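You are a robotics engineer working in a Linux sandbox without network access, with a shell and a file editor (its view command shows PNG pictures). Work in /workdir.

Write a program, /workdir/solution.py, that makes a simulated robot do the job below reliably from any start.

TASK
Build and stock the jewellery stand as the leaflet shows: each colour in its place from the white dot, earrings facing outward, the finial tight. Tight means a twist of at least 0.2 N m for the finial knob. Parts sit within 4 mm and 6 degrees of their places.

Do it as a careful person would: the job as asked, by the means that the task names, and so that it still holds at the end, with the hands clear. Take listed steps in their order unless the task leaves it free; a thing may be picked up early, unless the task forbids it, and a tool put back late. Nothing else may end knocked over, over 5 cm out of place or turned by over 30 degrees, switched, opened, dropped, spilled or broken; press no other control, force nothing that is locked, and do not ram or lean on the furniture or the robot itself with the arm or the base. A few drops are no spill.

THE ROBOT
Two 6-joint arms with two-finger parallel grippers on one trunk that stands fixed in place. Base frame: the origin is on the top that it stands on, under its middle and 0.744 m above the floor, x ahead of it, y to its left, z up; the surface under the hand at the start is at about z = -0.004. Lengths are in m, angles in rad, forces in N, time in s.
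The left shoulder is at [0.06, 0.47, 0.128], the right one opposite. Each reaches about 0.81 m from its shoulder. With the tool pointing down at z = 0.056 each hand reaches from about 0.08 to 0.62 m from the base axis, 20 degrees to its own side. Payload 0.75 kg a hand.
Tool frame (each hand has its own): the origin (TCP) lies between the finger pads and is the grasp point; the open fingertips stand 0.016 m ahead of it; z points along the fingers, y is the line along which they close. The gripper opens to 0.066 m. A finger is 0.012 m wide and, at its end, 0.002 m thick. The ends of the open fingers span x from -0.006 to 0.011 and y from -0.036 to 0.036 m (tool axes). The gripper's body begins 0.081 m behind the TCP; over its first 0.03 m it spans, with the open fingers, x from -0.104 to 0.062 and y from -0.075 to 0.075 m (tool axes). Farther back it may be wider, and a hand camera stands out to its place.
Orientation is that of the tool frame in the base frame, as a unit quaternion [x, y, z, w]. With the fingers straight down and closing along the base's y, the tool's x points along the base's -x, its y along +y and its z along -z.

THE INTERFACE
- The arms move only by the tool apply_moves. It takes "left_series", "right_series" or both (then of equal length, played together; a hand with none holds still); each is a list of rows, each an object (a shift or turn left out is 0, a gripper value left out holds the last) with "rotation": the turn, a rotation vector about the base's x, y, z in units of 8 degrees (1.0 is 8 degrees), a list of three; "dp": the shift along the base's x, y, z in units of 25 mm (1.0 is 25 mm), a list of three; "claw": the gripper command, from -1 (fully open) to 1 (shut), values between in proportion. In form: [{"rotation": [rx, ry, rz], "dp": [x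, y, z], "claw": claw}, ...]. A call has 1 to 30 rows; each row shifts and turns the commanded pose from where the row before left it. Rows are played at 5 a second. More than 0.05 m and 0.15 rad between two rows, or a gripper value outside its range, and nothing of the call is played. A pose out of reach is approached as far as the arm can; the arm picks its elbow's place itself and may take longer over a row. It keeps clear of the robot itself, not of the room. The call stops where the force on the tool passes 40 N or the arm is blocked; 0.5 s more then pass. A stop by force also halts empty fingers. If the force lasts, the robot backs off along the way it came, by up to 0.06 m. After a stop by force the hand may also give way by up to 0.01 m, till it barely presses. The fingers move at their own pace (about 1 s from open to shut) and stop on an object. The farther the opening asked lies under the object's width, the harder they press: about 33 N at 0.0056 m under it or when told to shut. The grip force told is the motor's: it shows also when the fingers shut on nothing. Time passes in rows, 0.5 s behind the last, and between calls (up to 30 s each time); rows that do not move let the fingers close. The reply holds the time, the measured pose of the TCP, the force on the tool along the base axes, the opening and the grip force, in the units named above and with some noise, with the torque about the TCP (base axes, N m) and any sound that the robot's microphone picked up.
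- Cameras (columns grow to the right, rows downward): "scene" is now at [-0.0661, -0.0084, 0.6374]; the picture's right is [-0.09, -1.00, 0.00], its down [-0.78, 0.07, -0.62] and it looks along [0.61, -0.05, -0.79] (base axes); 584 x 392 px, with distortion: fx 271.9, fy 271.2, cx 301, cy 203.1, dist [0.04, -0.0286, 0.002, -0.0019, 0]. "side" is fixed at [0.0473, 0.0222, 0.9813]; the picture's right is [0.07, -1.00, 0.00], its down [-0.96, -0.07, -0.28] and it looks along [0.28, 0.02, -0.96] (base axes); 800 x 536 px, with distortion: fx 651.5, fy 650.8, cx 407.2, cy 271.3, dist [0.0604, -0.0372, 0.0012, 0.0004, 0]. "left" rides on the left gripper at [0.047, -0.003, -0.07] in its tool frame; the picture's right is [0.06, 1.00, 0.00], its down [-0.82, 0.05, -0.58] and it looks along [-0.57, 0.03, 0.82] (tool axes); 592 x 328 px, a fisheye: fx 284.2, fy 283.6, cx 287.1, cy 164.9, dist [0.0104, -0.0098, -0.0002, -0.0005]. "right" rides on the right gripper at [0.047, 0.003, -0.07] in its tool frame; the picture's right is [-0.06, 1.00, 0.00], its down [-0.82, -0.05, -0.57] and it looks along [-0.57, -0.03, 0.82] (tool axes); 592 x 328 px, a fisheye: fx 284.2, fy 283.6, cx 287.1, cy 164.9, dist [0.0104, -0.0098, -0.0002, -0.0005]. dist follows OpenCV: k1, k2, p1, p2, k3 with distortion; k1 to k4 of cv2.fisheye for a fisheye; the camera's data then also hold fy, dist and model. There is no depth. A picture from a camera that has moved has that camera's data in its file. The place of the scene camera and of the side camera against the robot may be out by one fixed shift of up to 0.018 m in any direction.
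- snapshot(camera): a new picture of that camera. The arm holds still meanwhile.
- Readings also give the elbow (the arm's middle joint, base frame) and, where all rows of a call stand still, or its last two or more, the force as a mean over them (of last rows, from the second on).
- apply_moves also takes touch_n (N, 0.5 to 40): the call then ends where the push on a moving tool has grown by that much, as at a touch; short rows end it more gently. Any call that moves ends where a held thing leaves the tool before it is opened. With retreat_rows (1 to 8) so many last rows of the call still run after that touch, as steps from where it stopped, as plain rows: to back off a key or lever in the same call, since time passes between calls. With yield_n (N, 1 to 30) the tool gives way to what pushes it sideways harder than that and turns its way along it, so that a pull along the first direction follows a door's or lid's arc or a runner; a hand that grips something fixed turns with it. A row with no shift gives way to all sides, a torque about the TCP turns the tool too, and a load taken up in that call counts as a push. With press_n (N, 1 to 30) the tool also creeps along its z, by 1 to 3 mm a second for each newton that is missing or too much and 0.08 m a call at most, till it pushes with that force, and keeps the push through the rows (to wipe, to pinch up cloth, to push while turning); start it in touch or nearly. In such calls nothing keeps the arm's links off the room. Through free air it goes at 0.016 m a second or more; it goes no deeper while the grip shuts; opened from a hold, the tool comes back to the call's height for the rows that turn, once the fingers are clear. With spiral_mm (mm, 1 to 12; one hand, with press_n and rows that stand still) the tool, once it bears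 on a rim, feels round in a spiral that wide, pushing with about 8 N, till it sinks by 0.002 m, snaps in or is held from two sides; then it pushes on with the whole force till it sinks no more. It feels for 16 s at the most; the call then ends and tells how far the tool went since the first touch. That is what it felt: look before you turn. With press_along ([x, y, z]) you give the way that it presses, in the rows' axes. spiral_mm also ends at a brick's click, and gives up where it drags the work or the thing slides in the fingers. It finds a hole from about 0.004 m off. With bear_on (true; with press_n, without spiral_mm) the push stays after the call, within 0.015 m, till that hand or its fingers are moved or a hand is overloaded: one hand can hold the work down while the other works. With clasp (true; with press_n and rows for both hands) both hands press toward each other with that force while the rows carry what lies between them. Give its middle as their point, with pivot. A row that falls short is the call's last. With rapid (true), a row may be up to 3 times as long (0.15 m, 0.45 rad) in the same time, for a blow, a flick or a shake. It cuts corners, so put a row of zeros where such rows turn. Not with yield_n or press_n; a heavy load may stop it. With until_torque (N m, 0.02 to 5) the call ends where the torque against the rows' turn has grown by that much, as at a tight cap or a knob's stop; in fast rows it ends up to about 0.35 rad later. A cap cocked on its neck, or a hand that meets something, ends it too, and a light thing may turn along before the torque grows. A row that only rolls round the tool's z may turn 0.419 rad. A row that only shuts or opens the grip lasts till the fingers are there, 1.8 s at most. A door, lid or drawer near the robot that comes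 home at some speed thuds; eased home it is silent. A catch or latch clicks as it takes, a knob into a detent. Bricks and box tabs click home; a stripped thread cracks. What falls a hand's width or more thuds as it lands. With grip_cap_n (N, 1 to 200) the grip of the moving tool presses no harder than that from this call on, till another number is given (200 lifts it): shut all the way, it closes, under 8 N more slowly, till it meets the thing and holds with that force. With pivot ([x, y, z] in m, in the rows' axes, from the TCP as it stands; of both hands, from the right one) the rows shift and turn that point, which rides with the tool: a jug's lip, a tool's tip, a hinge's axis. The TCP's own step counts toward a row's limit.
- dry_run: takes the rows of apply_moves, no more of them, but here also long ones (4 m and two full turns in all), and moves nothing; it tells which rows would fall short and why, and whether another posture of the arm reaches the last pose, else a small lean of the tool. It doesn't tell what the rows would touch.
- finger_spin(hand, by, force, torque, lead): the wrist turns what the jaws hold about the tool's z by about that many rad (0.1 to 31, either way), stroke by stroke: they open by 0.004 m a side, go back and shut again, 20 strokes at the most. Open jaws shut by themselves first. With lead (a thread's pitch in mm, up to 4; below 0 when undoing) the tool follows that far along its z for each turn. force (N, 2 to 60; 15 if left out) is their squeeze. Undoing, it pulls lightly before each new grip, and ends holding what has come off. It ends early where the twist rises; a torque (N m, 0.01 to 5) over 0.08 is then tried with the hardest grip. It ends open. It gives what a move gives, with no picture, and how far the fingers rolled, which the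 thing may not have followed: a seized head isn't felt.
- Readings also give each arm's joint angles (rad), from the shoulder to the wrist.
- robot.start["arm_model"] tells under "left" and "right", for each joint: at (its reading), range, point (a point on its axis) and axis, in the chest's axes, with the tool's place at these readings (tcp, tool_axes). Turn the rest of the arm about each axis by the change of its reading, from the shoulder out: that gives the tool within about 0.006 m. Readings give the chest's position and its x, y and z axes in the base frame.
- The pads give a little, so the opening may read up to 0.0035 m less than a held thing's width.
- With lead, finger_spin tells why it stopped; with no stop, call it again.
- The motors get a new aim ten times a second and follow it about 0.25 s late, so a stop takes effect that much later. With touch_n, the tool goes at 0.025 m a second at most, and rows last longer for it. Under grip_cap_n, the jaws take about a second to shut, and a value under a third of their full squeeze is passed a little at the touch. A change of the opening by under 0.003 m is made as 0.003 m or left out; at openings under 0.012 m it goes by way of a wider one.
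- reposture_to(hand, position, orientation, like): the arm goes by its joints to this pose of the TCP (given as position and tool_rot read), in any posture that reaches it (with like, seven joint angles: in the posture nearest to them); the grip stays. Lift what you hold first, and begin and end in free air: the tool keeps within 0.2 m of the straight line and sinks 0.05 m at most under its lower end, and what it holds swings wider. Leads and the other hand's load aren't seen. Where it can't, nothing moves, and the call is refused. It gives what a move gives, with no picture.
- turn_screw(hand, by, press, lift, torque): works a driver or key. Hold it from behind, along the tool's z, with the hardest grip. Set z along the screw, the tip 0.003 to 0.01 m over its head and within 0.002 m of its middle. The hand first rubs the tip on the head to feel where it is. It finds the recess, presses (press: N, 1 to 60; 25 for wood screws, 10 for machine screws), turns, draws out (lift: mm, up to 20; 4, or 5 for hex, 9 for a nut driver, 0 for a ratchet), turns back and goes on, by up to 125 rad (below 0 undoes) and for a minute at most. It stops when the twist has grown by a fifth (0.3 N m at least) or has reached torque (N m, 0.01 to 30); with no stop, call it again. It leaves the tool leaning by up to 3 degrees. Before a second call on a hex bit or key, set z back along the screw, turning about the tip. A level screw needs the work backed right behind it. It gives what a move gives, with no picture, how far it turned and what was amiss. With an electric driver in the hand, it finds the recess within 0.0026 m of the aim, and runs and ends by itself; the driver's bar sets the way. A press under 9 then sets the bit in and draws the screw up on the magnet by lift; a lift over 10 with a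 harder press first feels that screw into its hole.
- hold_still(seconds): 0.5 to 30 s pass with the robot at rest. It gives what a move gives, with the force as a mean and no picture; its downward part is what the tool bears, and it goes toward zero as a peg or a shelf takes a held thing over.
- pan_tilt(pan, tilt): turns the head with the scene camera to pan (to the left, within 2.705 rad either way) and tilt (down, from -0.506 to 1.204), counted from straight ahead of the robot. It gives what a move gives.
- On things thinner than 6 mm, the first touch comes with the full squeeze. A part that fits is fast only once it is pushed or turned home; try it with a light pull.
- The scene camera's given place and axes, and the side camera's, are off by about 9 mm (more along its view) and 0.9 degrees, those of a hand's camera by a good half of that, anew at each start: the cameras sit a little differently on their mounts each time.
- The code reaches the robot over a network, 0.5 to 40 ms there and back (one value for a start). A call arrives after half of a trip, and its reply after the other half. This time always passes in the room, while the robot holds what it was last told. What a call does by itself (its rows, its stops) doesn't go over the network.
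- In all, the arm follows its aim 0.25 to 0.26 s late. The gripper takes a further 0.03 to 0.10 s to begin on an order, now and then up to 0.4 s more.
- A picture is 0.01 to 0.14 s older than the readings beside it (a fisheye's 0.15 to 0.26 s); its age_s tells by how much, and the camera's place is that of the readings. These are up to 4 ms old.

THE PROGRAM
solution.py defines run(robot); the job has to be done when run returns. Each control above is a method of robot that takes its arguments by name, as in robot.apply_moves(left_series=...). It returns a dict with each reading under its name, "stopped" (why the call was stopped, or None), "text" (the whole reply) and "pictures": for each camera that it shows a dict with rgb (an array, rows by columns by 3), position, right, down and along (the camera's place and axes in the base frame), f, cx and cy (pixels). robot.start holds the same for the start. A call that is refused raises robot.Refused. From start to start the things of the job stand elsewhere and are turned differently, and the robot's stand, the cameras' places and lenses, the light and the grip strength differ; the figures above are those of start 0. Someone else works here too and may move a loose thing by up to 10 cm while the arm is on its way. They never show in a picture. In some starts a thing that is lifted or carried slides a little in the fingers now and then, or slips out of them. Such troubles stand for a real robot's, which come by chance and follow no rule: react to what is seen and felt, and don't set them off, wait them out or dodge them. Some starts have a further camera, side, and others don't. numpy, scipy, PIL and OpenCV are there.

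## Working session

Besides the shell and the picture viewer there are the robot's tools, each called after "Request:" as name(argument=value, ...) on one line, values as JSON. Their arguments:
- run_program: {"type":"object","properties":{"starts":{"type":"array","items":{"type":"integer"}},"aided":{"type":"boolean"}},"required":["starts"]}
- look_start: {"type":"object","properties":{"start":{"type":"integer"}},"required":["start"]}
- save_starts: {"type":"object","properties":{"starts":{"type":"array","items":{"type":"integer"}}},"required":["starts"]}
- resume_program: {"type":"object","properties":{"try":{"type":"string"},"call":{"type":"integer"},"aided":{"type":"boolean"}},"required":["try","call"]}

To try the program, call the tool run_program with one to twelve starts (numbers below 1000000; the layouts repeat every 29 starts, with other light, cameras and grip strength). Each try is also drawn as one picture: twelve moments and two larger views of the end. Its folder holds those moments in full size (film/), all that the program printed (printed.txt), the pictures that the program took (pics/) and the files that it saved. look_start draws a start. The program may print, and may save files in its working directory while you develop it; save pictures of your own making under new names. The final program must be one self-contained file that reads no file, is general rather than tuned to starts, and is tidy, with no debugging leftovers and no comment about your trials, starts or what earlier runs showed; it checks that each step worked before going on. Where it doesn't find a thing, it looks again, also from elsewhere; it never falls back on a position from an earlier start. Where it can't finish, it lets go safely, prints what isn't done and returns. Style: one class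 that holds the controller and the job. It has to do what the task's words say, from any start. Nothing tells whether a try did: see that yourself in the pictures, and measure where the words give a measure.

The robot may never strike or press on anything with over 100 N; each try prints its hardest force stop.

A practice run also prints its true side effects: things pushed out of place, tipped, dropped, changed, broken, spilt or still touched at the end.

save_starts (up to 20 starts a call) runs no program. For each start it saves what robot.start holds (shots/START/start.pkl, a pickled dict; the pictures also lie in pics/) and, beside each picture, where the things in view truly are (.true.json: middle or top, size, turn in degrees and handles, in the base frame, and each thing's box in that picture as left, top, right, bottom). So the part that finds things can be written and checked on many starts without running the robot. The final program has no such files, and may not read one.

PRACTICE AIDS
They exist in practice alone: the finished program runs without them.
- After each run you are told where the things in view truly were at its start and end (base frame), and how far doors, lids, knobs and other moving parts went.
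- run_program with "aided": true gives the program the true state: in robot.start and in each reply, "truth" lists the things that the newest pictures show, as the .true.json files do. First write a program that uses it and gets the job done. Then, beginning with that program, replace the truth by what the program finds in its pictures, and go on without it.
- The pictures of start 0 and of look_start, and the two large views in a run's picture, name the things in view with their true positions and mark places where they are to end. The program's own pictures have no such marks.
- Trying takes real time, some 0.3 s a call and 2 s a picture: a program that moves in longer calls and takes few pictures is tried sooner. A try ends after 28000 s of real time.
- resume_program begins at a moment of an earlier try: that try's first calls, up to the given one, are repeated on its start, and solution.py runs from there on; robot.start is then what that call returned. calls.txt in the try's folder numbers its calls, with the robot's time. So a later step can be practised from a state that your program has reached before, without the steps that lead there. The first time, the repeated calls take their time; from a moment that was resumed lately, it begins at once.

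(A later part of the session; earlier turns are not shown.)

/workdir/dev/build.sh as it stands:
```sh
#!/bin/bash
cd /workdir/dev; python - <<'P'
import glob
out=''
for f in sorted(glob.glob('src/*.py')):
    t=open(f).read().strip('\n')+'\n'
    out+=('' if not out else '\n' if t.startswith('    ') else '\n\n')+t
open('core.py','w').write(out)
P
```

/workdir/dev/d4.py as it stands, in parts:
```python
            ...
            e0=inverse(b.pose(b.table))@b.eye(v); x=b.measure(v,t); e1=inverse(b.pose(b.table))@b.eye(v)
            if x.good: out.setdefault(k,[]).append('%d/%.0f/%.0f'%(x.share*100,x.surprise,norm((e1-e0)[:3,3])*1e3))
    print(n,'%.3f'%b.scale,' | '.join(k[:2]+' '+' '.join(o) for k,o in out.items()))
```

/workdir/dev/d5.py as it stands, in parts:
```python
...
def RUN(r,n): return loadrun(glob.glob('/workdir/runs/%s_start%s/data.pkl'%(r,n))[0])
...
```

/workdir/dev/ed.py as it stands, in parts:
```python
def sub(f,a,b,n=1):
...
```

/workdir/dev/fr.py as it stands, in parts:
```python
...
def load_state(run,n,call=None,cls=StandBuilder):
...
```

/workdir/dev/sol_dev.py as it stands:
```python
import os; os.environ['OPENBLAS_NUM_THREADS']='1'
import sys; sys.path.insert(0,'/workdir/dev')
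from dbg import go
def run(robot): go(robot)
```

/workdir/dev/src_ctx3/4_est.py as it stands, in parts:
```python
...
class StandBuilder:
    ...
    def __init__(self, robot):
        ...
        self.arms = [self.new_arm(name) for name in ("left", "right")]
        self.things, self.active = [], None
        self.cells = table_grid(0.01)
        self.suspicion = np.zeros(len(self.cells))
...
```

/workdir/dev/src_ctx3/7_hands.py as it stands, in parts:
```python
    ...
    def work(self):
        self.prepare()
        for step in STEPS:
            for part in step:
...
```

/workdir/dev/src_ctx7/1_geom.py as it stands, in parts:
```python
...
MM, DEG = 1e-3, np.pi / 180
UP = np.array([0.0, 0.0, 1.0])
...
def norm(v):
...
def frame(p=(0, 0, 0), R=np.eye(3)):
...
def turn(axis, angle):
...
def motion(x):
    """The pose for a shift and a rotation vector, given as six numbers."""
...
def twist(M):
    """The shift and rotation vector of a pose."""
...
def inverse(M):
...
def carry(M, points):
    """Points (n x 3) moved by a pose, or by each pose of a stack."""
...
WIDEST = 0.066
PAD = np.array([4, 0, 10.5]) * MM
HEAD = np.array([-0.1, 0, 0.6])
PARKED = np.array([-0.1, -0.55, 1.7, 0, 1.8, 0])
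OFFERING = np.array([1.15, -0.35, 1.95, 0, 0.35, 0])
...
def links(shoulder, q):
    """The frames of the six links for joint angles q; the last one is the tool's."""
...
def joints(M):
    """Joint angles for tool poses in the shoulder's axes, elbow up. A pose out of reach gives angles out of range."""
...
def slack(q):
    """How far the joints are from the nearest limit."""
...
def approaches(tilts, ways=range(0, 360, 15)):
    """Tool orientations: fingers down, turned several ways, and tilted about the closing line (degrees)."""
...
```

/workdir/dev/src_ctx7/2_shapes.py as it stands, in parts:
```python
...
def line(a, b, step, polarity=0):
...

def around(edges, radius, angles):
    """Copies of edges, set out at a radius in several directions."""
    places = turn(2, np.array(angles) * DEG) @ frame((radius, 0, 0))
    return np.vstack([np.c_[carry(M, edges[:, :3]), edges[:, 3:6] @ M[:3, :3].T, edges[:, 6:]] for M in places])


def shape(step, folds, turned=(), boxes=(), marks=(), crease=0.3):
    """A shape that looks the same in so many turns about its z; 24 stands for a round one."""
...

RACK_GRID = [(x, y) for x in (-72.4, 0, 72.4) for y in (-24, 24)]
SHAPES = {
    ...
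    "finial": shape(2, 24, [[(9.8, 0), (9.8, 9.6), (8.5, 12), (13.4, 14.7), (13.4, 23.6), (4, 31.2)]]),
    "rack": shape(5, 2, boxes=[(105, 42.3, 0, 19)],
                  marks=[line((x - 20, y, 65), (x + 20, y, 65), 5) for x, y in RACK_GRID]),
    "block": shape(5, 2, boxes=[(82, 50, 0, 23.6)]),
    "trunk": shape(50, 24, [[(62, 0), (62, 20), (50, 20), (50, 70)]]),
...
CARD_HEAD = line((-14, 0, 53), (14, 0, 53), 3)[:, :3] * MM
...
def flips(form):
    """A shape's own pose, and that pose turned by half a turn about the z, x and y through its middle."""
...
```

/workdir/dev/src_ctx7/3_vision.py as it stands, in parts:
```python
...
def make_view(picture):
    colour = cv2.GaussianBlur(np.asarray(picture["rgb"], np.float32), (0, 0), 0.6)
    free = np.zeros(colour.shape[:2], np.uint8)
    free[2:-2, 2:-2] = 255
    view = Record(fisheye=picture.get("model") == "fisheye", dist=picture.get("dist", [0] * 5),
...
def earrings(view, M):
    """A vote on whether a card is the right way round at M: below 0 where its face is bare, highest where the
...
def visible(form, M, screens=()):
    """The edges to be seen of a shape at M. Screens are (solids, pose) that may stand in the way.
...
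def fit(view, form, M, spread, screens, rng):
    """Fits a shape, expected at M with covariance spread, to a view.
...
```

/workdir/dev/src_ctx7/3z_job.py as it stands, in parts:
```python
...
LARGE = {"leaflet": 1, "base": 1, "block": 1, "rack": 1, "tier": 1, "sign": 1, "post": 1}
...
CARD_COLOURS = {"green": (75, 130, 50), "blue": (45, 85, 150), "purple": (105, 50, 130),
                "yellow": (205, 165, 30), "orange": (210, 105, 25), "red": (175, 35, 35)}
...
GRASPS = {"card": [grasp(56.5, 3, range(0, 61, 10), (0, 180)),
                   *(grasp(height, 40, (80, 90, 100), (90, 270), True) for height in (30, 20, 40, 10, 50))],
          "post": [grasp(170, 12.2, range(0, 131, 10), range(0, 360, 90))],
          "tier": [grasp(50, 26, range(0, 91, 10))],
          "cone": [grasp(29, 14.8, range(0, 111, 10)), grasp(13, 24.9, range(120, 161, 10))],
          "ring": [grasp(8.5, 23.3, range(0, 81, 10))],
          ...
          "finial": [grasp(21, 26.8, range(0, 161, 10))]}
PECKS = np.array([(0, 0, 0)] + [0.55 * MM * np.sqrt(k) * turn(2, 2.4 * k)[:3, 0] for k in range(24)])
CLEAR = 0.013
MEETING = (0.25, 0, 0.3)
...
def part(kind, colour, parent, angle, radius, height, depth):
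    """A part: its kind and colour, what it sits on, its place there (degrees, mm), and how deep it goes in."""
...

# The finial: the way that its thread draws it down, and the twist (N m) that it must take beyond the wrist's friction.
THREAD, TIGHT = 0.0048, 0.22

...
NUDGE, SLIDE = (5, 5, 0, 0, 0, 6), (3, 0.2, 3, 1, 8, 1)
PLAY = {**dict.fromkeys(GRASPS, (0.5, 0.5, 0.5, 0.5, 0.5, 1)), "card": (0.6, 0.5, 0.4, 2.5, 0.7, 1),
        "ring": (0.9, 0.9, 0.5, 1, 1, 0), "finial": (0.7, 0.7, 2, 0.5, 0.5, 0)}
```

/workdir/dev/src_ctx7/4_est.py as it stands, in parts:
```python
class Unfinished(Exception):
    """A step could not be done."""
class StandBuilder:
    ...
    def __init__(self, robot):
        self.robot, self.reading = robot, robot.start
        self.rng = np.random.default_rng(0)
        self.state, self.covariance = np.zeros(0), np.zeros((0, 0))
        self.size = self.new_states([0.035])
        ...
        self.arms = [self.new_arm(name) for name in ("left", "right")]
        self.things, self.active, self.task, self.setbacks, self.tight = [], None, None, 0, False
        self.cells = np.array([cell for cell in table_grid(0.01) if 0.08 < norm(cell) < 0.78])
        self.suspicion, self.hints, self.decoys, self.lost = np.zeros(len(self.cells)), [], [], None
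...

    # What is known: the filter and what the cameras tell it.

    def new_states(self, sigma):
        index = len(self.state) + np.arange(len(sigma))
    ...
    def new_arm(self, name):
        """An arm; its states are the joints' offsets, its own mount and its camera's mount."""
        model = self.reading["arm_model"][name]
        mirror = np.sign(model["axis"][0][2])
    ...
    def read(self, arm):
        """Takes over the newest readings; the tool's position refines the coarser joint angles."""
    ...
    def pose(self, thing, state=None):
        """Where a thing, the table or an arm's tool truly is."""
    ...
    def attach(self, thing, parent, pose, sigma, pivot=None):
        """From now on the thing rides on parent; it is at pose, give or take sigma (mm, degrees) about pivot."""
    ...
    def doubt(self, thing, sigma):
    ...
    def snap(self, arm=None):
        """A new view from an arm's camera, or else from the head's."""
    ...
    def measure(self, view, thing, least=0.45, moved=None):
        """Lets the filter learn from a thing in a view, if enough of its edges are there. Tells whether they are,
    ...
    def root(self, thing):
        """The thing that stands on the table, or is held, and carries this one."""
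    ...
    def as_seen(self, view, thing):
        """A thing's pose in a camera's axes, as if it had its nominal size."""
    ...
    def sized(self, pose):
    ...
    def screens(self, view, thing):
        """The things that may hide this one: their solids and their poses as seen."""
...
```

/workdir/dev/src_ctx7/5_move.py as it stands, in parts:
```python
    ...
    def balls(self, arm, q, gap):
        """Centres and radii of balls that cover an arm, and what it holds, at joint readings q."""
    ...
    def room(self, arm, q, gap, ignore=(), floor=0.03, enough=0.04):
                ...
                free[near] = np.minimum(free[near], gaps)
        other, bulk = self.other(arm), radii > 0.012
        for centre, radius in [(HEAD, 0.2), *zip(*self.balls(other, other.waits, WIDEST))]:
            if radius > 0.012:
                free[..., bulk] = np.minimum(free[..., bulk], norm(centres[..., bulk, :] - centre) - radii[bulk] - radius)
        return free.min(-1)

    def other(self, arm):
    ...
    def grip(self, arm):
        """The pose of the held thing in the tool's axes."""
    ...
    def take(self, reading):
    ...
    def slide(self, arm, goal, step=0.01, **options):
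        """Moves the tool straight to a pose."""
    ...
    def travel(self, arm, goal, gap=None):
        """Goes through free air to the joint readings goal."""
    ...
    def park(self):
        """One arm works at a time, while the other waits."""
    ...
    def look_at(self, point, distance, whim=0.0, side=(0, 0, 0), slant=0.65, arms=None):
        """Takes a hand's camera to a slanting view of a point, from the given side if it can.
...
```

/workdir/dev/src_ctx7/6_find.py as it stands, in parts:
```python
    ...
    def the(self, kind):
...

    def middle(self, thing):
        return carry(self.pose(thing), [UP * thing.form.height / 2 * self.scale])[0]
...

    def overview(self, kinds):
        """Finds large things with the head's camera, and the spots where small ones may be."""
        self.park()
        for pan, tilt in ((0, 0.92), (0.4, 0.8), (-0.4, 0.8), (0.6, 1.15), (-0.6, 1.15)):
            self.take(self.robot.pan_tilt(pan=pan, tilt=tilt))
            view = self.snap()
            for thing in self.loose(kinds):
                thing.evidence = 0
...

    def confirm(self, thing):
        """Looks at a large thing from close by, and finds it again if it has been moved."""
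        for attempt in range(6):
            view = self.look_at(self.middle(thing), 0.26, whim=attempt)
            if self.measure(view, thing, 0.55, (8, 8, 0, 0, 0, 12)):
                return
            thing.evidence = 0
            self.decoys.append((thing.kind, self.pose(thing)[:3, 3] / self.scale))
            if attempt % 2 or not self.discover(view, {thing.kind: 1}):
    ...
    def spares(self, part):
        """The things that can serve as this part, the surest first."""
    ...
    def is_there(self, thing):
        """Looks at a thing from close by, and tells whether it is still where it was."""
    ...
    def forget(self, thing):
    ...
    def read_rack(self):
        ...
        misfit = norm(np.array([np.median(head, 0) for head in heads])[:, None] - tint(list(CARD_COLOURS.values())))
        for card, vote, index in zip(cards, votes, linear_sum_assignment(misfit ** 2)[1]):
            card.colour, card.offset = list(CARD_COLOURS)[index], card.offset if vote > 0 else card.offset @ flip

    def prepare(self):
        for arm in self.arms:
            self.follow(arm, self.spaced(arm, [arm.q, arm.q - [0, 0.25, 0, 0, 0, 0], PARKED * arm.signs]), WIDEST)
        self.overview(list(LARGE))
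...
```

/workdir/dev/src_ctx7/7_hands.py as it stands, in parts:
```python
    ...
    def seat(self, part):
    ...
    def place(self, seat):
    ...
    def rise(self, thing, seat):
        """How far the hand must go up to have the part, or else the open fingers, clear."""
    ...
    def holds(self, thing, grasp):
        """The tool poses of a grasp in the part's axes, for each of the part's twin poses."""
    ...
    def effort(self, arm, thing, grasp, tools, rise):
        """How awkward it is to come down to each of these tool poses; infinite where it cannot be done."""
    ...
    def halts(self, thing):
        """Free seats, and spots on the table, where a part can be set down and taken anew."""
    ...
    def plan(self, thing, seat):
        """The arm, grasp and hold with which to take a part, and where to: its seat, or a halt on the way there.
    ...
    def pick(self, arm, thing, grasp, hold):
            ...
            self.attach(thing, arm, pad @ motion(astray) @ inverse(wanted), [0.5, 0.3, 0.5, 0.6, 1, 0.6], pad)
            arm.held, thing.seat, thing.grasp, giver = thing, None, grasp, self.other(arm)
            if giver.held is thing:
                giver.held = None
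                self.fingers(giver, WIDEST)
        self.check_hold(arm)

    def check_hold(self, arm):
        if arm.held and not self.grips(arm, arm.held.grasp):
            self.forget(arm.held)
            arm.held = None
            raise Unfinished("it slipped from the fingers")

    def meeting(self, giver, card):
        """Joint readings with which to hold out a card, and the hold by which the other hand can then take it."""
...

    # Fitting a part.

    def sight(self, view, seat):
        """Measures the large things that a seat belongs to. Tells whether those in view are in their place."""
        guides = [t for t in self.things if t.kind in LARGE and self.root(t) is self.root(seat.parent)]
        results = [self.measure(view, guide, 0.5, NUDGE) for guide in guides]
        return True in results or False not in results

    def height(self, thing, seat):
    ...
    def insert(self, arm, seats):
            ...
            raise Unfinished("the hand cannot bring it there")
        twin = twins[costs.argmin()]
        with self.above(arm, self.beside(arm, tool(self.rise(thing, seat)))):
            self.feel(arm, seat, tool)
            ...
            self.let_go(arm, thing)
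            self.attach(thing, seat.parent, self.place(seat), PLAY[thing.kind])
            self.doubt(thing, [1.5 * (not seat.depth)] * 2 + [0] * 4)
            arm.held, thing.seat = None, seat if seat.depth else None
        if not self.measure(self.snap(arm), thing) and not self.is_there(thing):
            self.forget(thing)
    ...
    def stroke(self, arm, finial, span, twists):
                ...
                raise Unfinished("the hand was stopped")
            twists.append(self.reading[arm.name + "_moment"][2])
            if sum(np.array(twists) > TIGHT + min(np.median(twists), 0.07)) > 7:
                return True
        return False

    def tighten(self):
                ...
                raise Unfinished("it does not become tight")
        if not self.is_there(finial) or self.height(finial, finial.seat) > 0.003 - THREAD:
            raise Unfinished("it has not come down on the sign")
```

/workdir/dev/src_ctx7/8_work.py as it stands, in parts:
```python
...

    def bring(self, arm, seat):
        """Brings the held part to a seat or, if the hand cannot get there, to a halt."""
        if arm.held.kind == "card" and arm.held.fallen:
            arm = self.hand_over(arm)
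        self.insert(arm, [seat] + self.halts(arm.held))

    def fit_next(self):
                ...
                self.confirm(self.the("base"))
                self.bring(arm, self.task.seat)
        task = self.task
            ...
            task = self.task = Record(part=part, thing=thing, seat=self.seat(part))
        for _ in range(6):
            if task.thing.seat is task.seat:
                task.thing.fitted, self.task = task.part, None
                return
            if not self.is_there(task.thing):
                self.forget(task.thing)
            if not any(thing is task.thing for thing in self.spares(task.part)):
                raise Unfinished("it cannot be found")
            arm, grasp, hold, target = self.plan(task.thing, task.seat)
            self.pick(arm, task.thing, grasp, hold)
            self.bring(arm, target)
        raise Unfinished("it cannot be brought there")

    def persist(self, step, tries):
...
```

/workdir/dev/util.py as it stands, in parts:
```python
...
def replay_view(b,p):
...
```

View /tmp/v/a.png

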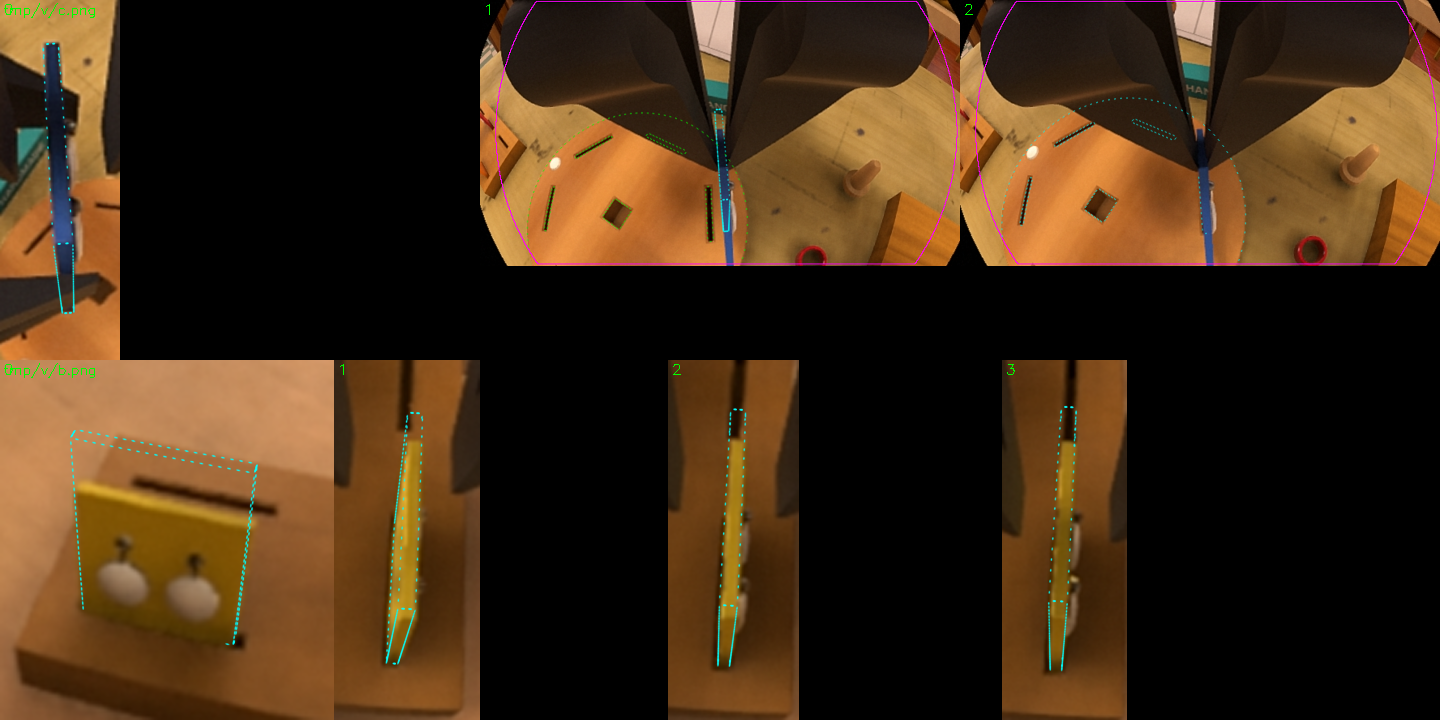

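```bash
cd /workdir/dev; cat ed.py; sed -n 1,144p src/1_geom.py; cat > n4.py <<'E'
from fr import *
import collections
rng=np.random.default_rng(0); S=np.diag((np.array([5,5,.5,.3,.3,6])*np.repeat([MM,DEG],3))**2); D=collections.defaultdict(list)
for n in (37,56,34):
  b,d=load_state('023',n)
  for p in d['shots']:
    if p['tag'].endswith('feel/snap'):
      v=replay_view(b,p); F=[f for f in p.get('fits',[]) if f[0] in LARGE]
      F=F[[f[0] for f in F].index('base'):] if 'base' in [f[0] for f in F] else []
      for k in range(3*bool(F)):
        s=F[0][1][:3,:3]@turn(2,rng.uniform(0,7))[:3,0]*rng.uniform(.015,.06)
        for kd,M,E,ok in F:
          if len(E)<10: continue
          form=Record(solids=np.zeros((0,5)),edges=E.astype(float),flanks=np.zeros((0,8)),crease=1)
          f=fit(v,form,frame(s)@M,S,(),rng); err=norm((frame(s)@M@motion(f.twist)-M)[:3,3])
          if f.length and err>.005: D[kd].append(f.share*(f.surprise<5))
print('      ',np.arange(0,100,5))
for k,v in D.items(): print(k,len(v),np.histogram(v,np.arange(0,1.01,.05))[0])
E
python n4.py
```

```text
def sub(f,a,b,n=1):
    import glob
    f=glob.glob('/workdir/dev/src/'+f+'_*')[0]
    t=open(f).read(); assert a in t,(f,a); open(f,'w').write(t.replace(a,b) if n==0 else t.replace(a,b,n))
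"""Builds and stocks the jewellery stand.

The parts are found and measured by fitting the edges of their shapes to camera pictures.
One Kalman filter holds their poses together with the errors of the arms and cameras.
Each part is looked at before it is taken, in the fingers, and again once it is let go.
"""
from contextlib import contextmanager, suppress
from copy import copy
from itertools import islice
from types import SimpleNamespace as Record

import cv2
import numpy as np
from scipy.optimize import linear_sum_assignment
from scipy.spatial.transform import Rotation

MM, DEG = 1e-3, np.pi / 180
UP = np.array([0.0, 0.0, 1.0])


# Poses are 4 x 4 matrices; these helpers take single ones or stacks of them.

def norm(v):
    return np.sqrt(np.einsum("...i,...i", v, v))


def unit(v):
    return v / (norm(v)[..., None] + 1e-12)


def frame(p=(0, 0, 0), R=np.eye(3)):
    p = np.asarray(p, float)
    M = np.zeros(np.broadcast_shapes(p.shape[:-1], R.shape[:-2]) + (4, 4))
    M[..., :3, :3], M[..., :3, 3], M[..., 3, 3] = R, p, 1
    return M


def turn(axis, angle):
    i, j = (axis + 1) % 3, (axis + 2) % 3
    M = np.zeros(np.shape(angle) + (4, 4)) + np.eye(4)
    M[..., i, i] = M[..., j, j] = np.cos(angle)
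    M[..., j, i], M[..., i, j] = np.sin(angle), -np.sin(angle)
    return M


def motion(x):
    """The pose for a shift and a rotation vector, given as six numbers."""
    x = np.array(x, float)
    R = Rotation.from_rotvec(x[..., 3:].reshape(-1, 3)).as_matrix()
    return frame(x[..., :3], R.reshape(x.shape[:-1] + (3, 3)))


def twist(M):
    """The shift and rotation vector of a pose."""
    w = Rotation.from_matrix(M[..., :3, :3].reshape(-1, 3, 3)).as_rotvec()
    return np.concatenate([M[..., :3, 3], w.reshape(M.shape[:-2] + (3,))], -1)


def inverse(M):
    R = np.swapaxes(M[..., :3, :3], -1, -2)
    return frame(-(R @ M[..., :3, 3:])[..., 0], R)


def carry(M, points):
    """Points (n x 3) moved by a pose, or by each pose of a stack."""
    return points @ np.swapaxes(M[..., :3, :3], -1, -2) + M[..., None, :3, 3]


def heading(v):
    return np.arctan2(v[..., 1], v[..., 0])


def lean(M):
    return np.arccos(np.clip(M[..., 2, 2], -1, 1))


# The arm: waist, shoulder, elbow, forearm roll, wrist pitch and wrist roll.

JOINTS = [0, 1, 3, 4, 5, 6]
UPPER_ARM, CRANK, FOREARM, HAND = 0.30594, 0.1974, 0.3, 0.1998
LOWER = np.array([-1.9, -1.3, 0.5, -2.7, 0.2, -2.95])
UPPER = np.array([1.9, 1.17, 2.95, 2.7, 2.12, 2.95])
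WEIGHTS = (0, 0, 8, 8.3, 0, 3.2)
GIVE = np.array([0, 3.4, 1.7, 12, 8, 0]) * 1e-3
FRICTION_LAG = np.array([2.5, 15.5, 7.5, 2, 3.5, 3]) * 1e-3
WIDEST = 0.066
PAD = np.array([4, 0, 10.5]) * MM
HEAD = np.array([-0.1, 0, 0.6])
PARKED = np.array([-0.1, -0.55, 1.7, 0, 1.8, 0])
OFFERING = np.array([1.15, -0.35, 1.95, 0, 0.35, 0])

# Balls (x, y, z, radius in mm) that cover a shut finger and the rest of the hand.
FINGER_BALLS = np.array([[1, 1.2, 13.5, 2], [7.5, 1.2, 13.5, 2], [-1, 3, 6, 3], [8, 3, 6, 3], [-3, 5.5, -3, 5],
                         [8, 6, -3, 5], [-6, 9, -15, 7], [9, 9, -15, 7], [-10, 13, -30, 10], [9, 13, -30, 10],
                         [-16, 16, -50, 14], [13, 16, -50, 14], [-18, 16, -70, 15], [10, 16, -70, 15]]) * MM
HAND_BALLS = np.array([[0, -55, -103, 27], [0, -20, -103, 27], [0, 20, -103, 27], [0, 55, -103, 27],
                       [50, 0, -79, 14], [40, 0, -100, 15], [-80, 0, -103, 30], [-45, 0, -125, 22],
                       [0, 0, -140, 40], [0, 0, -195, 55]]) * MM


def links(shoulder, q):
    """The frames of the six links for joint angles q; the last one is the tool's."""
    q = np.moveaxis(np.asarray(q, float), -1, 0)
    waist = shoulder @ turn(2, q[0])
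    upper = waist @ turn(1, q[1] + CRANK)
    fore = upper @ frame(UP * UPPER_ARM) @ turn(1, q[2] - CRANK)
    wrist = fore @ frame(UP * FOREARM) @ turn(2, q[3])
    hand = wrist @ turn(1, q[4])
    return [waist, upper, fore, wrist, hand, hand @ frame(UP * HAND) @ turn(2, q[5])]


def joints(M):
    """Joint angles for tool poses in the shoulder's axes, elbow up. A pose out of reach gives angles out of range."""
    wrist = M[..., :3, 3] - HAND * M[..., :3, 2]
    d, waist = norm(wrist), heading(wrist)
    slope = np.arccos(wrist[..., 2] / d)
    spare = UPPER_ARM ** 2 - FOREARM ** 2
    upper = slope - np.arccos(np.clip((d * d + spare) / (2 * UPPER_ARM * d), -1, 1)) - CRANK
    fore = slope + np.arccos(np.clip((d * d - spare) / (2 * FOREARM * d), -1, 1))
    R = turn(1, -fore) @ turn(2, -waist) @ M
    roll = np.arctan2(R[..., 2, 1], -R[..., 2, 0])
    return np.stack([waist, upper, fore - upper, heading(R[..., :3, 2]), lean(R), roll], -1)


def slack(q):
    """How far the joints are from the nearest limit."""
    return np.minimum(q - LOWER, UPPER - q).min(-1)


def droop(q):
    """How far the joints give way under the arm's weight."""
    frames = links(np.eye(4), q[..., None, :] + np.eye(7, 6, -1) * 1e-4)
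    energy = sum(weight * M[..., 2, 3] for weight, M in zip(WEIGHTS, frames))
    return GIVE * (energy[..., :1] - energy[..., 1:]) / 1e-4


def approaches(tilts, ways=range(0, 360, 15)):
    """Tool orientations: fingers down, turned several ways, and tilted about the closing line (degrees)."""
    return turn(2, np.array(ways) * DEG)[:, None] @ turn(1, np.pi + np.array(tilts) * DEG)


def raised(tool, height):
    """A tool pose drawn back as nearly upward as the fingers' faces allow."""
    return frame(unit(UP - tool[..., :3, 1] * tool[..., 2:3, 1]) * height) @ tool
       [ 0  5 10 15 20 25 30 35 40 45 50 55 60 65 70 75 80 85 90 95]
base 227 [ 4 42 57 45 29 22 13  6  1  2  3  2  0  1  0  0  0  0  0  0]
tier 170 [ 2  0 16 44 41 35 11 10  6  4  1  0  0  0  0  0  0  0  0  0]
post 111 [ 0  1  4  6 16 16 19 17  6  4  6  7  4  4  0  1  0  0  0  0]
sign 36 [ 0  1  2  4  0 10  6  5  4  1  1  0  1  0  0  1  0  0  0  0]
```

```bash
cd /workdir/dev; cat > /tmp/e1.py <<'E'
from ed import sub
sub('3','''    colour = cv2.GaussianBlur(np.asarray(picture["rgb"], np.float32), (0, 0), 0.6)
''','''    colour = cv2.GaussianBlur(np.asarray(picture["rgb"], np.float32), (0, 0), 0.6)
    colour *= np.clip(160 / (1 + np.percentile(colour[::4, ::4].mean(2), 75)), 1, 2)
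''')
sub('2','''def around(edges, radius, angles):
    """Copies of edges, set out at a radius in several directions."""
    places = turn(2, np.array(angles) * DEG) @ frame((radius, 0, 0))
    return np.vstack([np.c_[carry(M, edges[:, :3]), edges[:, 3:6] @ M[:3, :3].T, edges[:, 6:]] for M in places])
''','''def placed(M, edges):
    return np.c_[carry(M, edges[:, :3]), edges[:, 3:6] @ M[:3, :3].T, edges[:, 6:]]


def around(edges, radius, angles):
    """Copies of edges, set out at a radius in several directions."""
    return np.vstack([placed(turn(2, angle * DEG) @ frame((radius, 0, 0)), edges) for angle in angles])
''')
sub('2','''    "rack": shape(5, 2, boxes=[(105, 42.3, 0, 19)],
                  marks=[line((x - 20, y, 65), (x + 20, y, 65), 5) for x, y in RACK_GRID]),
''','''    "rack": shape(5, 2, boxes=[RACK_BOX], marks=[line((x - 20, y, 65), (x + 20, y, 65), 5) for x, y in RACK_GRID]),
''')
sub('2','''RACK_GRID = [''','''RACK_BOX, RACK_GRID = (105, 42.3, 0, 19), [''')
sub('6','''        for card, vote, index in zip(cards, votes, linear_sum_assignment(misfit ** 2)[1]):
            card.colour, card.offset = list(CARD_COLOURS)[index], card.offset if vote > 0 else card.offset @ flip
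''','''        for card, vote, index in zip(cards, votes, linear_sum_assignment(misfit ** 2)[1]):
            card.colour, card.offset = list(CARD_COLOURS)[index], card.offset if vote > 0 else card.offset @ flip
        rack.form = shape(5, 2, boxes=[RACK_BOX])
''')
sub('6','''    def middle(self, thing):''','''    def assembly(self, thing):
        """The things that move together with this one."""
        return [t for t in self.things if self.root(t) is self.root(thing)]

    def middle(self, thing):''')
sub('6','''    def overview(self, kinds):
        """Finds large things with the head's camera, and the spots where small ones may be."""
        self.park()
        for pan, tilt in ((0, 0.92), (0.4, 0.8), (-0.4, 0.8), (0.6, 1.15), (-0.6, 1.15)):
            self.take(self.robot.pan_tilt(pan=pan, tilt=tilt))
            view = self.snap()
''','''    def gaze(self, pan, tilt):
        self.park()
        self.take(self.robot.pan_tilt(pan=pan, tilt=tilt))
        return self.snap()

    def overview(self, kinds):
        """Finds large things with the head's camera, and the spots where small ones may be."""
        for pan, tilt in ((0, 0.92), (0.4, 0.8), (-0.4, 0.8), (0.6, 1.15), (-0.6, 1.15)):
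            view = self.gaze(pan, tilt)
''')
sub('6','''    def confirm(self, thing):
        """Looks at a large thing from close by, and finds it again if it has been moved."""
        for attempt in range(6):
            view = self.look_at(self.middle(thing), 0.26, whim=attempt)
            if self.measure(view, thing, 0.55, (8, 8, 0, 0, 0, 12)):
                return
            thing.evidence = 0
''','''    def relocate(self, thing):
        """Searches the head's picture, round where a thing was, for it together with all that it carries."""
        view = self.gaze(float(self.pose(thing)[1, 3]), 0.92)
        spread = np.diag(np.array([12, 12, 2, 1, 1, 10]) * np.repeat([MM, DEG], 3)) ** 2
        for steps in (np.arange(-3, 4) * 0.03, [0]):
            M = self.as_seen(view, thing)
            edges = [placed(inverse(M) @ A, visible(t.form, A, self.screens(view, t)))
                     for t in self.assembly(thing) for A in [self.as_seen(view, t)]]
            whole = Record(solids=np.zeros((0, 5)), edges=np.vstack(edges), flanks=np.zeros((0, 8)), crease=1)
            starts = [frame((x, y, 0)) @ turn(2, yaw) for x in steps for y in steps for yaw in (-0.15, 0.15)]
            start, found = max(((start, fit(view, whole, M @ start, spread, (), self.rng)) for start in starts),
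                               key=lambda result: result[1].share)
            move = motion(twist(start @ motion(found.twist)) * [1, 1, 0, 0, 0, 1])
            self.attach(thing, self.table, self.pose(thing) @ self.sized(move), [4, 4, 0.1, 0.1, 0.1, 3])

    def confirm(self, thing):
        """Looks at a large thing from close by, and finds it again if it has been moved."""
        for attempt in range(6):
            view = self.look_at(self.middle(thing), 0.26, whim=attempt)
            if self.measure(view, thing, 0.55 - 0.02 * attempt, (8, 8, 0, 0, 0, 12)):
                return
            if len(self.assembly(thing)) > 1:
                self.relocate(thing)
                continue
            thing.evidence = 0
''')
sub('7','''        guides = [t for t in self.things if t.kind in LARGE and self.root(t) is self.root(seat.parent)]
        results = [self.measure(view, guide, 0.5, NUDGE) for guide in guides]
        return True in results or False not in results
''','''        guides = [t for t in self.assembly(seat.parent) if t.kind in LARGE]
        results = [self.measure(view, guide, 0.5, NUDGE) for guide in guides if guide.kind != "post"]
        for guide in guides:
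            if guide.kind == "post":
                self.measure(view, guide, 0.5)
        return True in results or False not in results
''')
# slips
sub('7','''            arm.held, thing.seat, thing.grasp, giver = thing, None, grasp, self.other(arm)
            if giver.held is thing:
                giver.held = None
                self.fingers(giver, WIDEST)
''','''            arm.held, giver = thing, self.other(arm)
            thing.grasp, thing.over, thing.seat = grasp, thing.seat, None
            if giver.held is thing:
                giver.held = None
                self.fingers(giver, WIDEST)
                self.slide(giver, self.pose(giver) @ frame(-UP * 0.04))
                giver.waits = giver.q
''')
sub('7','''        if arm.held and not self.grips(arm, arm.held.grasp):
            self.forget(arm.held)
            arm.held = None
            raise Unfinished("it slipped from the fingers")
''','''        """A part that slips from the fingers right over a seat is first looked for in that seat."""
        thing = arm.held
        if thing and not self.grips(arm, thing.grasp):
            if thing.over and norm((self.pose(thing) - self.place(thing.over))[:2, 3]) < 0.008:
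                self.leave(arm, thing.over)
            else:
                self.forget(thing)
                arm.held = None
            raise Unfinished("it slipped from the fingers")

    def leave(self, arm, seat):
        """Notes that the part in a hand has passed into a seat."""
        thing, arm.held = arm.held, None
        self.attach(thing, seat.parent, self.place(seat), PLAY[thing.kind])
        self.doubt(thing, [1.5 * (not seat.depth)] * 2 + [0] * 4)
        thing.seat = seat if seat.depth else None
''')
sub('7','''        twin = twins[costs.argmin()]
''','''        twin, thing.over = twins[costs.argmin()], seat
''')
sub('7','''            self.attach(thing, seat.parent, self.place(seat), PLAY[thing.kind])
            self.doubt(thing, [1.5 * (not seat.depth)] * 2 + [0] * 4)
            arm.held, thing.seat = None, seat if seat.depth else None
''','''            self.leave(arm, seat)
''')
sub('8','''        for _ in range(6):
            if task.thing.seat is task.seat:
                task.thing.fitted, self.task = task.part, None
                return
            if not self.is_there(task.thing):
                self.forget(task.thing)
            if not any(thing is task.thing for thing in self.spares(task.part)):
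                raise Unfinished("it cannot be found")
            arm, grasp, hold, target = self.plan(task.thing, task.seat)
            self.pick(arm, task.thing, grasp, hold)
            self.bring(arm, target)
''','''        for _ in range(6):
            if not self.is_there(task.thing):
                self.forget(task.thing)
            if not any(thing is task.thing for thing in self.spares(task.part)):
                raise Unfinished("it cannot be found")
            if task.thing.seat is not task.seat:
                arm, grasp, hold, target = self.plan(task.thing, task.seat)
                self.pick(arm, task.thing, grasp, hold)
                self.bring(arm, target)
            if task.thing.seat is task.seat:
                task.thing.fitted, self.task = task.part, None
                return
''')
sub('5','''        other, bulk = self.other(arm), radii > 0.012
        for centre, radius in [(HEAD, 0.2), *zip(*self.balls(other, other.waits, WIDEST))]:
            if radius > 0.012:
                free[..., bulk] = np.minimum(free[..., bulk], norm(centres[..., bulk, :] - centre) - radii[bulk] - radius)
        return free.min(-1)
''','''        others, sizes = self.balls(self.other(arm), self.other(arm).waits, WIDEST)
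        gaps = cdist(centres.reshape(-1, 3), [HEAD, *others[sizes > 0.012]]) - [0.2, *sizes[sizes > 0.012]]
        return np.minimum(free, gaps.min(1).reshape(free.shape) - radii).min(-1)
''')
sub('1','''from copy import copy
''','')
sub('1','''from scipy.spatial.transform''','''from scipy.spatial.distance import cdist
from scipy.spatial.transform''')
E
python /tmp/e1.py 2>&1 || PYTHONPATH=. python /tmp/e1.py; grep -n "copy" src/*.py; python - <<'E'
import glob,re,collections
C=collections.defaultdict(list)
for f in sorted(glob.glob('/workdir/runs/0[23]*/log.txt')):
    if int(f.split('/')[3][:3])<23: continue
    k=None
    for l in open(f):
        if 'PICK' in l: k=l.split()[3]
        if 'INSERT' in l: n=0; prev=''
        if ' sink' in l and prev!='sink': n+=1
        if ' sink' in l: prev='sink'
        elif ' settle' in l: prev=''
        if 'let_go' in l and k and n: C[k].append(n); n=0
for k,v in C.items(): print(k,sorted(collections.Counter(v).items()))
E
```

```text
Traceback (most recent call last):
  File "/tmp/e1.py", line 1, in <module>
    from ed import sub
ModuleNotFoundError: No module named 'ed'
src/4_est.py:152:        before = self.covariance.copy()
src/4_est.py:164:            before = self.covariance.copy()
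card [(1, 38), (2, 2), (3, 1), (5, 1), (6, 2), (7, 1), (10, 1), (12, 1), (13, 1), (19, 1)]
post [(1, 7), (2, 1), (10, 1)]
tier [(1, 8)]
cone [(1, 14), (2, 2), (7, 1)]
ring [(1, 17)]
sign [(1, 7)]
finial [(1, 4), (5, 1)]
```

```bash
cd /workdir/dev; cat > /tmp/e2.py <<'E'
from ed import sub
import re
t=open('src/7_hands.py').read()
a=t.index('    def meeting('); b=t.index('    # Fitting a part.')
t=t[:a]+'''    def meeting(self, giver, seat):
        """Joint readings with which to hold out a card, and the hold by which the other hand can then take it on."""
        card, taker, grasp, costs = giver.held, self.other(giver), GRASPS["card"][0], []
        holds, giver.waits = self.holds(card, grasp)[0], PARKED * giver.signs
        onward = np.min([self.effort(taker, card, grasp, self.place(s) @ holds, self.rise(card, s)) + 3 * (s is not seat)
                         for s in [seat] + self.halts(card)], 0)
        q = self.joints(giver, frame(MEETING) @ approaches((40, 55, 70))[:, :, None] @ turn(2, np.arange(12) * 30 * DEG))
        q = q[slack(q) > 0.15]
        for posture in q:
            giver.waits, tools = posture, self.links(giver, posture)[-1] @ self.grip(giver) @ holds
            costs.append(self.effort(taker, card, grasp, tools, 0.03) + 0.1 / slack(posture))
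        giver.waits = giver.q
        costs = np.array(costs) + onward + 6 * holds[:, 2, 0] ** 2 + 1.5 * (holds[:, 2, 0] > 0.05)
        if costs.min() == np.inf:
            raise Unfinished("the hands cannot meet")
        return q[costs.min(1).argmin()], holds[costs.min(0).argmin()]

    def examine(self, giver):
        """Shows a card to the other hand's camera, to see how it sits in the fingers and where its earrings hang."""
        card, twins = giver.held, flips(giver.held.form)
        giver.waits, votes = OFFERING * giver.signs, np.zeros(len(twins))
        self.travel(giver, giver.waits)
        self.check_hold(giver)
        for side in (0, -2, 2):
            if side:
                view = self.look_at(self.middle(card), 0.17, 1, side * self.pose(card)[:3, 1], 1.3, [self.other(giver)])
            else:
                view = self.snap(giver)
            if self.measure(view, card, 0.5, (4, 0.2, 4, 1, 14, 1)):
                votes += [earrings(view, M) for M in self.as_seen(view, card) @ twins]
            self.doubt(card, [2, 2, 2, 1.5, 1.5, 1.5])
        if card.fallen:
            if not votes.any():
                raise Unfinished("its face cannot be made out")
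            card.offset = card.offset @ twins[votes.argmax()]

    def hand_over(self, giver, seat):
        """Unless a card proves to be held by its faces at the top, the other hand takes it so.

        Gives the arm that then holds it."""
        card = giver.held
        try:
            self.examine(giver)
            if card.grasp.edgewise or norm(carry(self.grip(giver), CARD_HEAD).mean(0) - PAD) > 0.025:
                giver.waits, hold = self.meeting(giver, seat)
                self.travel(giver, giver.waits)
                self.pick(self.other(giver), card, GRASPS["card"][0], hold)
            card.fallen = False
        finally:
            self.park()
            giver.waits, self.active = PARKED * giver.signs, giver
        return card.parent

'''+t[b:]
open('src/7_hands.py','w').write(t)
sub('8','''        if arm.held.kind == "card" and arm.held.fallen:
            arm = self.hand_over(arm)
''','''        if arm.held.kind == "card" and (arm.held.fallen or stuck):
            arm = self.hand_over(arm, seat)
''')
sub('8','def bring(self, arm, seat):','def bring(self, arm, seat, stuck=False):')
sub('8','self.bring(arm, self.task.seat)','self.bring(arm, self.task.seat, stuck=True)')
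sub('3z','for k in range(24)])','for k in range(14)])')
sub('7','''            twists.append(self.reading[arm.name + "_moment"][2])
''','''            twists.append(self.reading[arm.name + "_moment"][2])
            if rising:
                self.measure(self.snap(arm), self.the("sign"), 0.5, (1, 1, 0, 0, 0, 7))
''')
sub('7','''        if not self.is_there(finial) or self.height(finial, finial.seat) > 0.003 - THREAD:
            raise Unfinished("it has not come down on the sign")
''','''        self.doubt(self.the("base"), NUDGE)
        self.sight(self.look_at(self.middle(self.the("tier")), 0.24), finial.seat)
        if not self.is_there(finial):
            raise Unfinished("it is no longer on the post")
''')
sub('3z','''# The finial: the way that its thread draws it down, and the twist (N m) that it must take beyond the wrist's friction.
THREAD, TIGHT = 0.0048, 0.22''','''# The twist (N m) that the finial must take beyond the wrist's friction.
TIGHT = 0.22''')
sub('4','''        self.rng = np.random.default_rng(0)
        self.state''','''        self.rng, self.task, self.setbacks, self.tight = np.random.default_rng(0), None, 0, False
        self.clear()

    # What is known: the filter and what the cameras tell it.

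    def clear(self):
        """Begins with no knowledge but that of the robot's own build."""
        self.state''')
sub('4','''        self.things, self.active, self.task, self.setbacks, self.tight = [], None, None, 0, False
''','''        self.things, self.active = [], None
''')
sub('4','''    # What is known: the filter and what the cameras tell it.

    def new_states''','''    def new_states''')
sub('4','model = self.reading["arm_model"][name]','model = self.robot.start["arm_model"][name]')
sub('6','''    def prepare(self):
''','''    def prepare(self):
        self.clear()
''')
sub('8','            self.prepare()\n','            self.persist(self.prepare, 3)\n')
E
PYTHONPATH=. python /tmp/e2.py; grep -n THREAD src/*; ./build.sh; python -c "import core"; grep -n "stroke\|fingers" ../runs/032_start62/log.txt | tail -40 | cut -c1-100
```

```text
12:15 t1655   fingers 25.2 24.4
26:30 t1675   fingers 39.3 0.0
33:35 t1683   fingers 25.2 24.4
47:50 t1704   fingers 39.3 0.0
56:57 t1714   fingers 25.2 24.5
70:72 t1735   fingers 39.5 0.0
77:77 t1742   fingers 25.2 24.2
91:92 t1763   fingers 39.8 0.0
100:99 t1773   fingers 25.5 24.6
114:114 t1794   fingers 39.5 0.0
121:119 t1804   fingers 25.2 23.9
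135:134 t1824   fingers 39.8 0.1
144:141 t1835   fingers 25.5 23.4
158:156 t1856   fingers 39.5 0.1
```

```bash
cd /workdir/dev; ./build.sh; grep -c "def relocate\|def examine\|def clear(\|def leave" core.py; cat > n5.py <<'E'
from fr import *
class X(StandBuilder):
    def gaze(s,*a): return replay_view(s,s.p)
rng=np.random.default_rng(1)
for run,n in [('031',61),('031',63),('031',67),('033',69),('033',72),('023',49),('023',34)]:
  d=RUN(run,n); P=[p for p in d['shots'] if p['cam']=='scene' and p['call']>130]
  for p in P[-2:]:
    for kd in('base','rack'):
      out=[]
      for k in range(3):
        b,_=load_state(run,n,p['call'],X); b.p=p; t=b.the(kd); A=b.pose(t)
        if kd=='rack': t.form=shape(5,2,boxes=[RACK_BOX])
        s=turn(2,rng.uniform(0,7))[:3,0]*rng.uniform(.02,.1); b.attach(t,b.table,frame(s)@A@turn(2,rng.uniform(-.35,.35)),[1]*6)
        t0=time.time(); b.relocate(t); e=twist(inverse(A)@b.pose(t)); out.append('%.0f/%.0f'%(norm(e[:3])*1e3,e[5]/DEG))
      print(run,n,p['call'],kd,len(b.assembly(t)),out,'%.1fs'%(time.time()-t0))
E
OPENBLAS_NUM_THREADS=1 python n5.py
```

```text
4
031 61 238 base 1 ['0/-0', '0/-0', '0/-0'] 1.1s
031 61 238 rack 7 ['0/-0', '0/-0', '0/-0'] 1.5s
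031 61 959 base 6 ['2/-4', '2/-4', '2/-4'] 1.4s
031 61 959 rack 7 ['0/-0', '0/-0', '0/-0'] 1.5s
031 63 516 base 5 ['0/1', '0/1', '0/1'] 1.4s
031 63 516 rack 7 ['0/-0', '1/-0', '0/-0'] 1.5s
031 63 523 base 5 ['0/-1', '0/-0', '0/1'] 1.4s
031 63 523 rack 7 ['0/-0', '0/-0', '0/-0'] 1.6s
031 67 666 base 6 ['3/-6', '3/-6', '3/-5'] 1.5s
031 67 666 rack 7 ['0/0', '0/0', '0/0'] 1.6s
033 72 311 base 2 ['1/-0', '1/-0', '1/-0'] 1.2s
033 72 311 rack 5 ['7/1', '7/1', '7/1'] 1.4s
033 72 892 base 3 ['1/-0', '1/-0', '1/-0'] 1.3s
033 72 892 rack 3 ['1/0', '1/0', '1/0'] 1.2s
```

```bash
cd /workdir; cp dev/sol_dev.py solution.py
```

```text
(no output)
```

Request:
run_program(starts=[92,107,115,97,110,30,32,60,61,114,96,103], aided=true)

```text
start 92: the simulator could not run this start; take another

start 107: the simulator could not run this start; take another

start 115: the simulator could not run this start; take another

start 97: the simulator could not run this start; take another

start 110: the simulator could not run this start; take another

start 30: the simulator could not run this start; take another

start 32: the simulator could not run this start; take another

start 60: the simulator could not run this start; take another

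start 61: the simulator could not run this start; take another

start 114: the simulator could not run this start; take another

start 96: the simulator could not run this start; take another

start 103: the simulator could not run this start; take another
```

```bash
cd /workdir; ls -la --time-style=full-iso runs | tail -14; ls -la runs/035* | head -30; free -m; ps aux --sort=-rss | head -8 | cut -c1-160; df -h /workdir /tmp | cat; cat /sys/fs/cgroup/memory.events 2>/dev/null
```

```text
drwxr-xr-x  4 agent agent 4096 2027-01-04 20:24:10.965750517 +0000 034_start107
drwxr-xr-x  4 agent agent 4096 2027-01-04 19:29:47.713612879 +0000 034_start92
drwxr-xr-x  4 agent agent 4096 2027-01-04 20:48:43.259663362 +0000 035_start103
drwxr-xr-x  4 agent agent 4096 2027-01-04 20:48:57.101699533 +0000 035_start107
drwxr-xr-x  4 agent agent 4096 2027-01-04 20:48:26.520573149 +0000 035_start110
drwxr-xr-x  4 agent agent 4096 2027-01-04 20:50:12.011997183 +0000 035_start114
drwxr-xr-x  4 agent agent 4096 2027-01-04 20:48:58.595482381 +0000 035_start115
drwxr-xr-x  4 agent agent 4096 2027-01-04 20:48:23.769811794 +0000 035_start30
drwxr-xr-x  4 agent agent 4096 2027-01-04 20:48:24.146071811 +0000 035_start32
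drwxr-xr-x  4 agent agent 4096 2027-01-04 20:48:53.469785095 +0000 035_start60
drwxr-xr-x  4 agent agent 4096 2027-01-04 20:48:34.215684263 +0000 035_start61
drwxr-xr-x  4 agent agent 4096 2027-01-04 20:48:23.251197581 +0000 035_start92
drwxr-xr-x  4 agent agent 4096 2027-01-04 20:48:40.319788639 +0000 035_start96
drwxr-xr-x  4 agent agent 4096 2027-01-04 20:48:41.697812550 +0000 035_start97
runs/035_start103:
total 328
drwxr-xr-x  4 agent agent   4096 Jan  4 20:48 .
drwxr-xr-x 91 agent agent   4096 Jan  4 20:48 ..
drwxr-xr-x  2 agent agent   4096 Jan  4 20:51 .link
-rw-r--r--  1 agent agent     21 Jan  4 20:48 log.txt
drwxr-xr-x  2 agent agent   4096 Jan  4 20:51 pics
-rw-r--r--  1 agent agent      0 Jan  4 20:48 printed.txt
-rw-r--r--  1 agent agent    141 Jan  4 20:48 solution.py
-rw-r--r--  1 agent agent 309831 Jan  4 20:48 state_0.pkl

runs/035_start107:
total 328
drwxr-xr-x  4 agent agent   4096 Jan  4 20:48 .
drwxr-xr-x 91 agent agent   4096 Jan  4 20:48 ..
drwxr-xr-x  2 agent agent   4096 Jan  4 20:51 .link
-rw-r--r--  1 agent agent     21 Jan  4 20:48 log.txt
drwxr-xr-x  2 agent agent   4096 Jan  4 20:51 pics
-rw-r--r--  1 agent agent      0 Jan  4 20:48 printed.txt
-rw-r--r--  1 agent agent    141 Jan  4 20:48 solution.py
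-rw-r--r--  1 agent agent 309831 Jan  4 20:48 state_0.pkl

runs/035_start110:
total 328
drwxr-xr-x  4 agent agent   4096 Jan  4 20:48 .
drwxr-xr-x 91 agent agent   4096 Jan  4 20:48 ..
drwxr-xr-x  2 agent agent   4096 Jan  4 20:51 .link
-rw-r--r--  1 agent agent     21 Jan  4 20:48 log.txt
drwxr-xr-x  2 agent agent   4096 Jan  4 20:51 pics
-rw-r--r--  1 agent agent      0 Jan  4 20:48 printed.txt
               total        used        free      shared  buff/cache   available
Mem:            3984         372        3397          13         455        3612
Swap:              0           0           0
USER       PID %CPU %MEM    VSZ   RSS TTY      STAT START   TIME COMMAND
root         1  0.3  0.3  67248 15056 ?        S<Ll 06:51   2:51 /process_api --firecracker-init --addr 0.0.0.0:2024 --max-ws-buffer-size 32768 --block-local-co
agent      499  0.0  0.1   6092  5128 ?        Ss   06:51   0:00 bash /dev/fd/3
agent    10561  0.0  0.1   7112  4208 ?        R    20:52   0:00 ps aux --sort=-rss
agent    10552  0.0  0.0   6092  3352 ?        S    20:52   0:00 bash /dev/fd/3
agent    10562  0.0  0.0   7696  3256 ?        S    20:52   0:00 head -8
agent    10563  0.0  0.0   7696  3236 ?        S    20:52   0:00 cut -c1-160
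Filesystem      Size  Used Avail Use% Mounted on
/dev/vda        252G  5.8G   76G   8% /
/dev/vda        252G  5.8G   76G   8% /
```

```bash
cd /workdir/runs; for d in 035*; do echo $d $(ls $d/pics | grep -c png) $(ls -t --time-style=+%T -l $d/pics | sed -n 2p | awk '{print $6,$7}') $(cat $d/printed.txt | head -c 200); done; dmesg 2>/dev/null | tail -5
```

```text
035_start103 29 00:00:00 000_left.json
035_start107 28 00:00:00 000_left.json
035_start110 30 00:00:00 000_left.json
035_start114 35 00:00:00 000_left.json green card: the right camera does not show the fingers;
035_start115 27 00:00:00 000_left.json
035_start30 34 00:00:00 000_left.json
035_start32 32 00:00:00 000_left.json
035_start60 28 00:00:00 000_left.json
035_start61 31 00:00:00 000_left.json
035_start92 34 00:00:00 000_left.json
035_start96 29 00:00:00 000_left.json
035_start97 29 00:00:00 000_left.json
```

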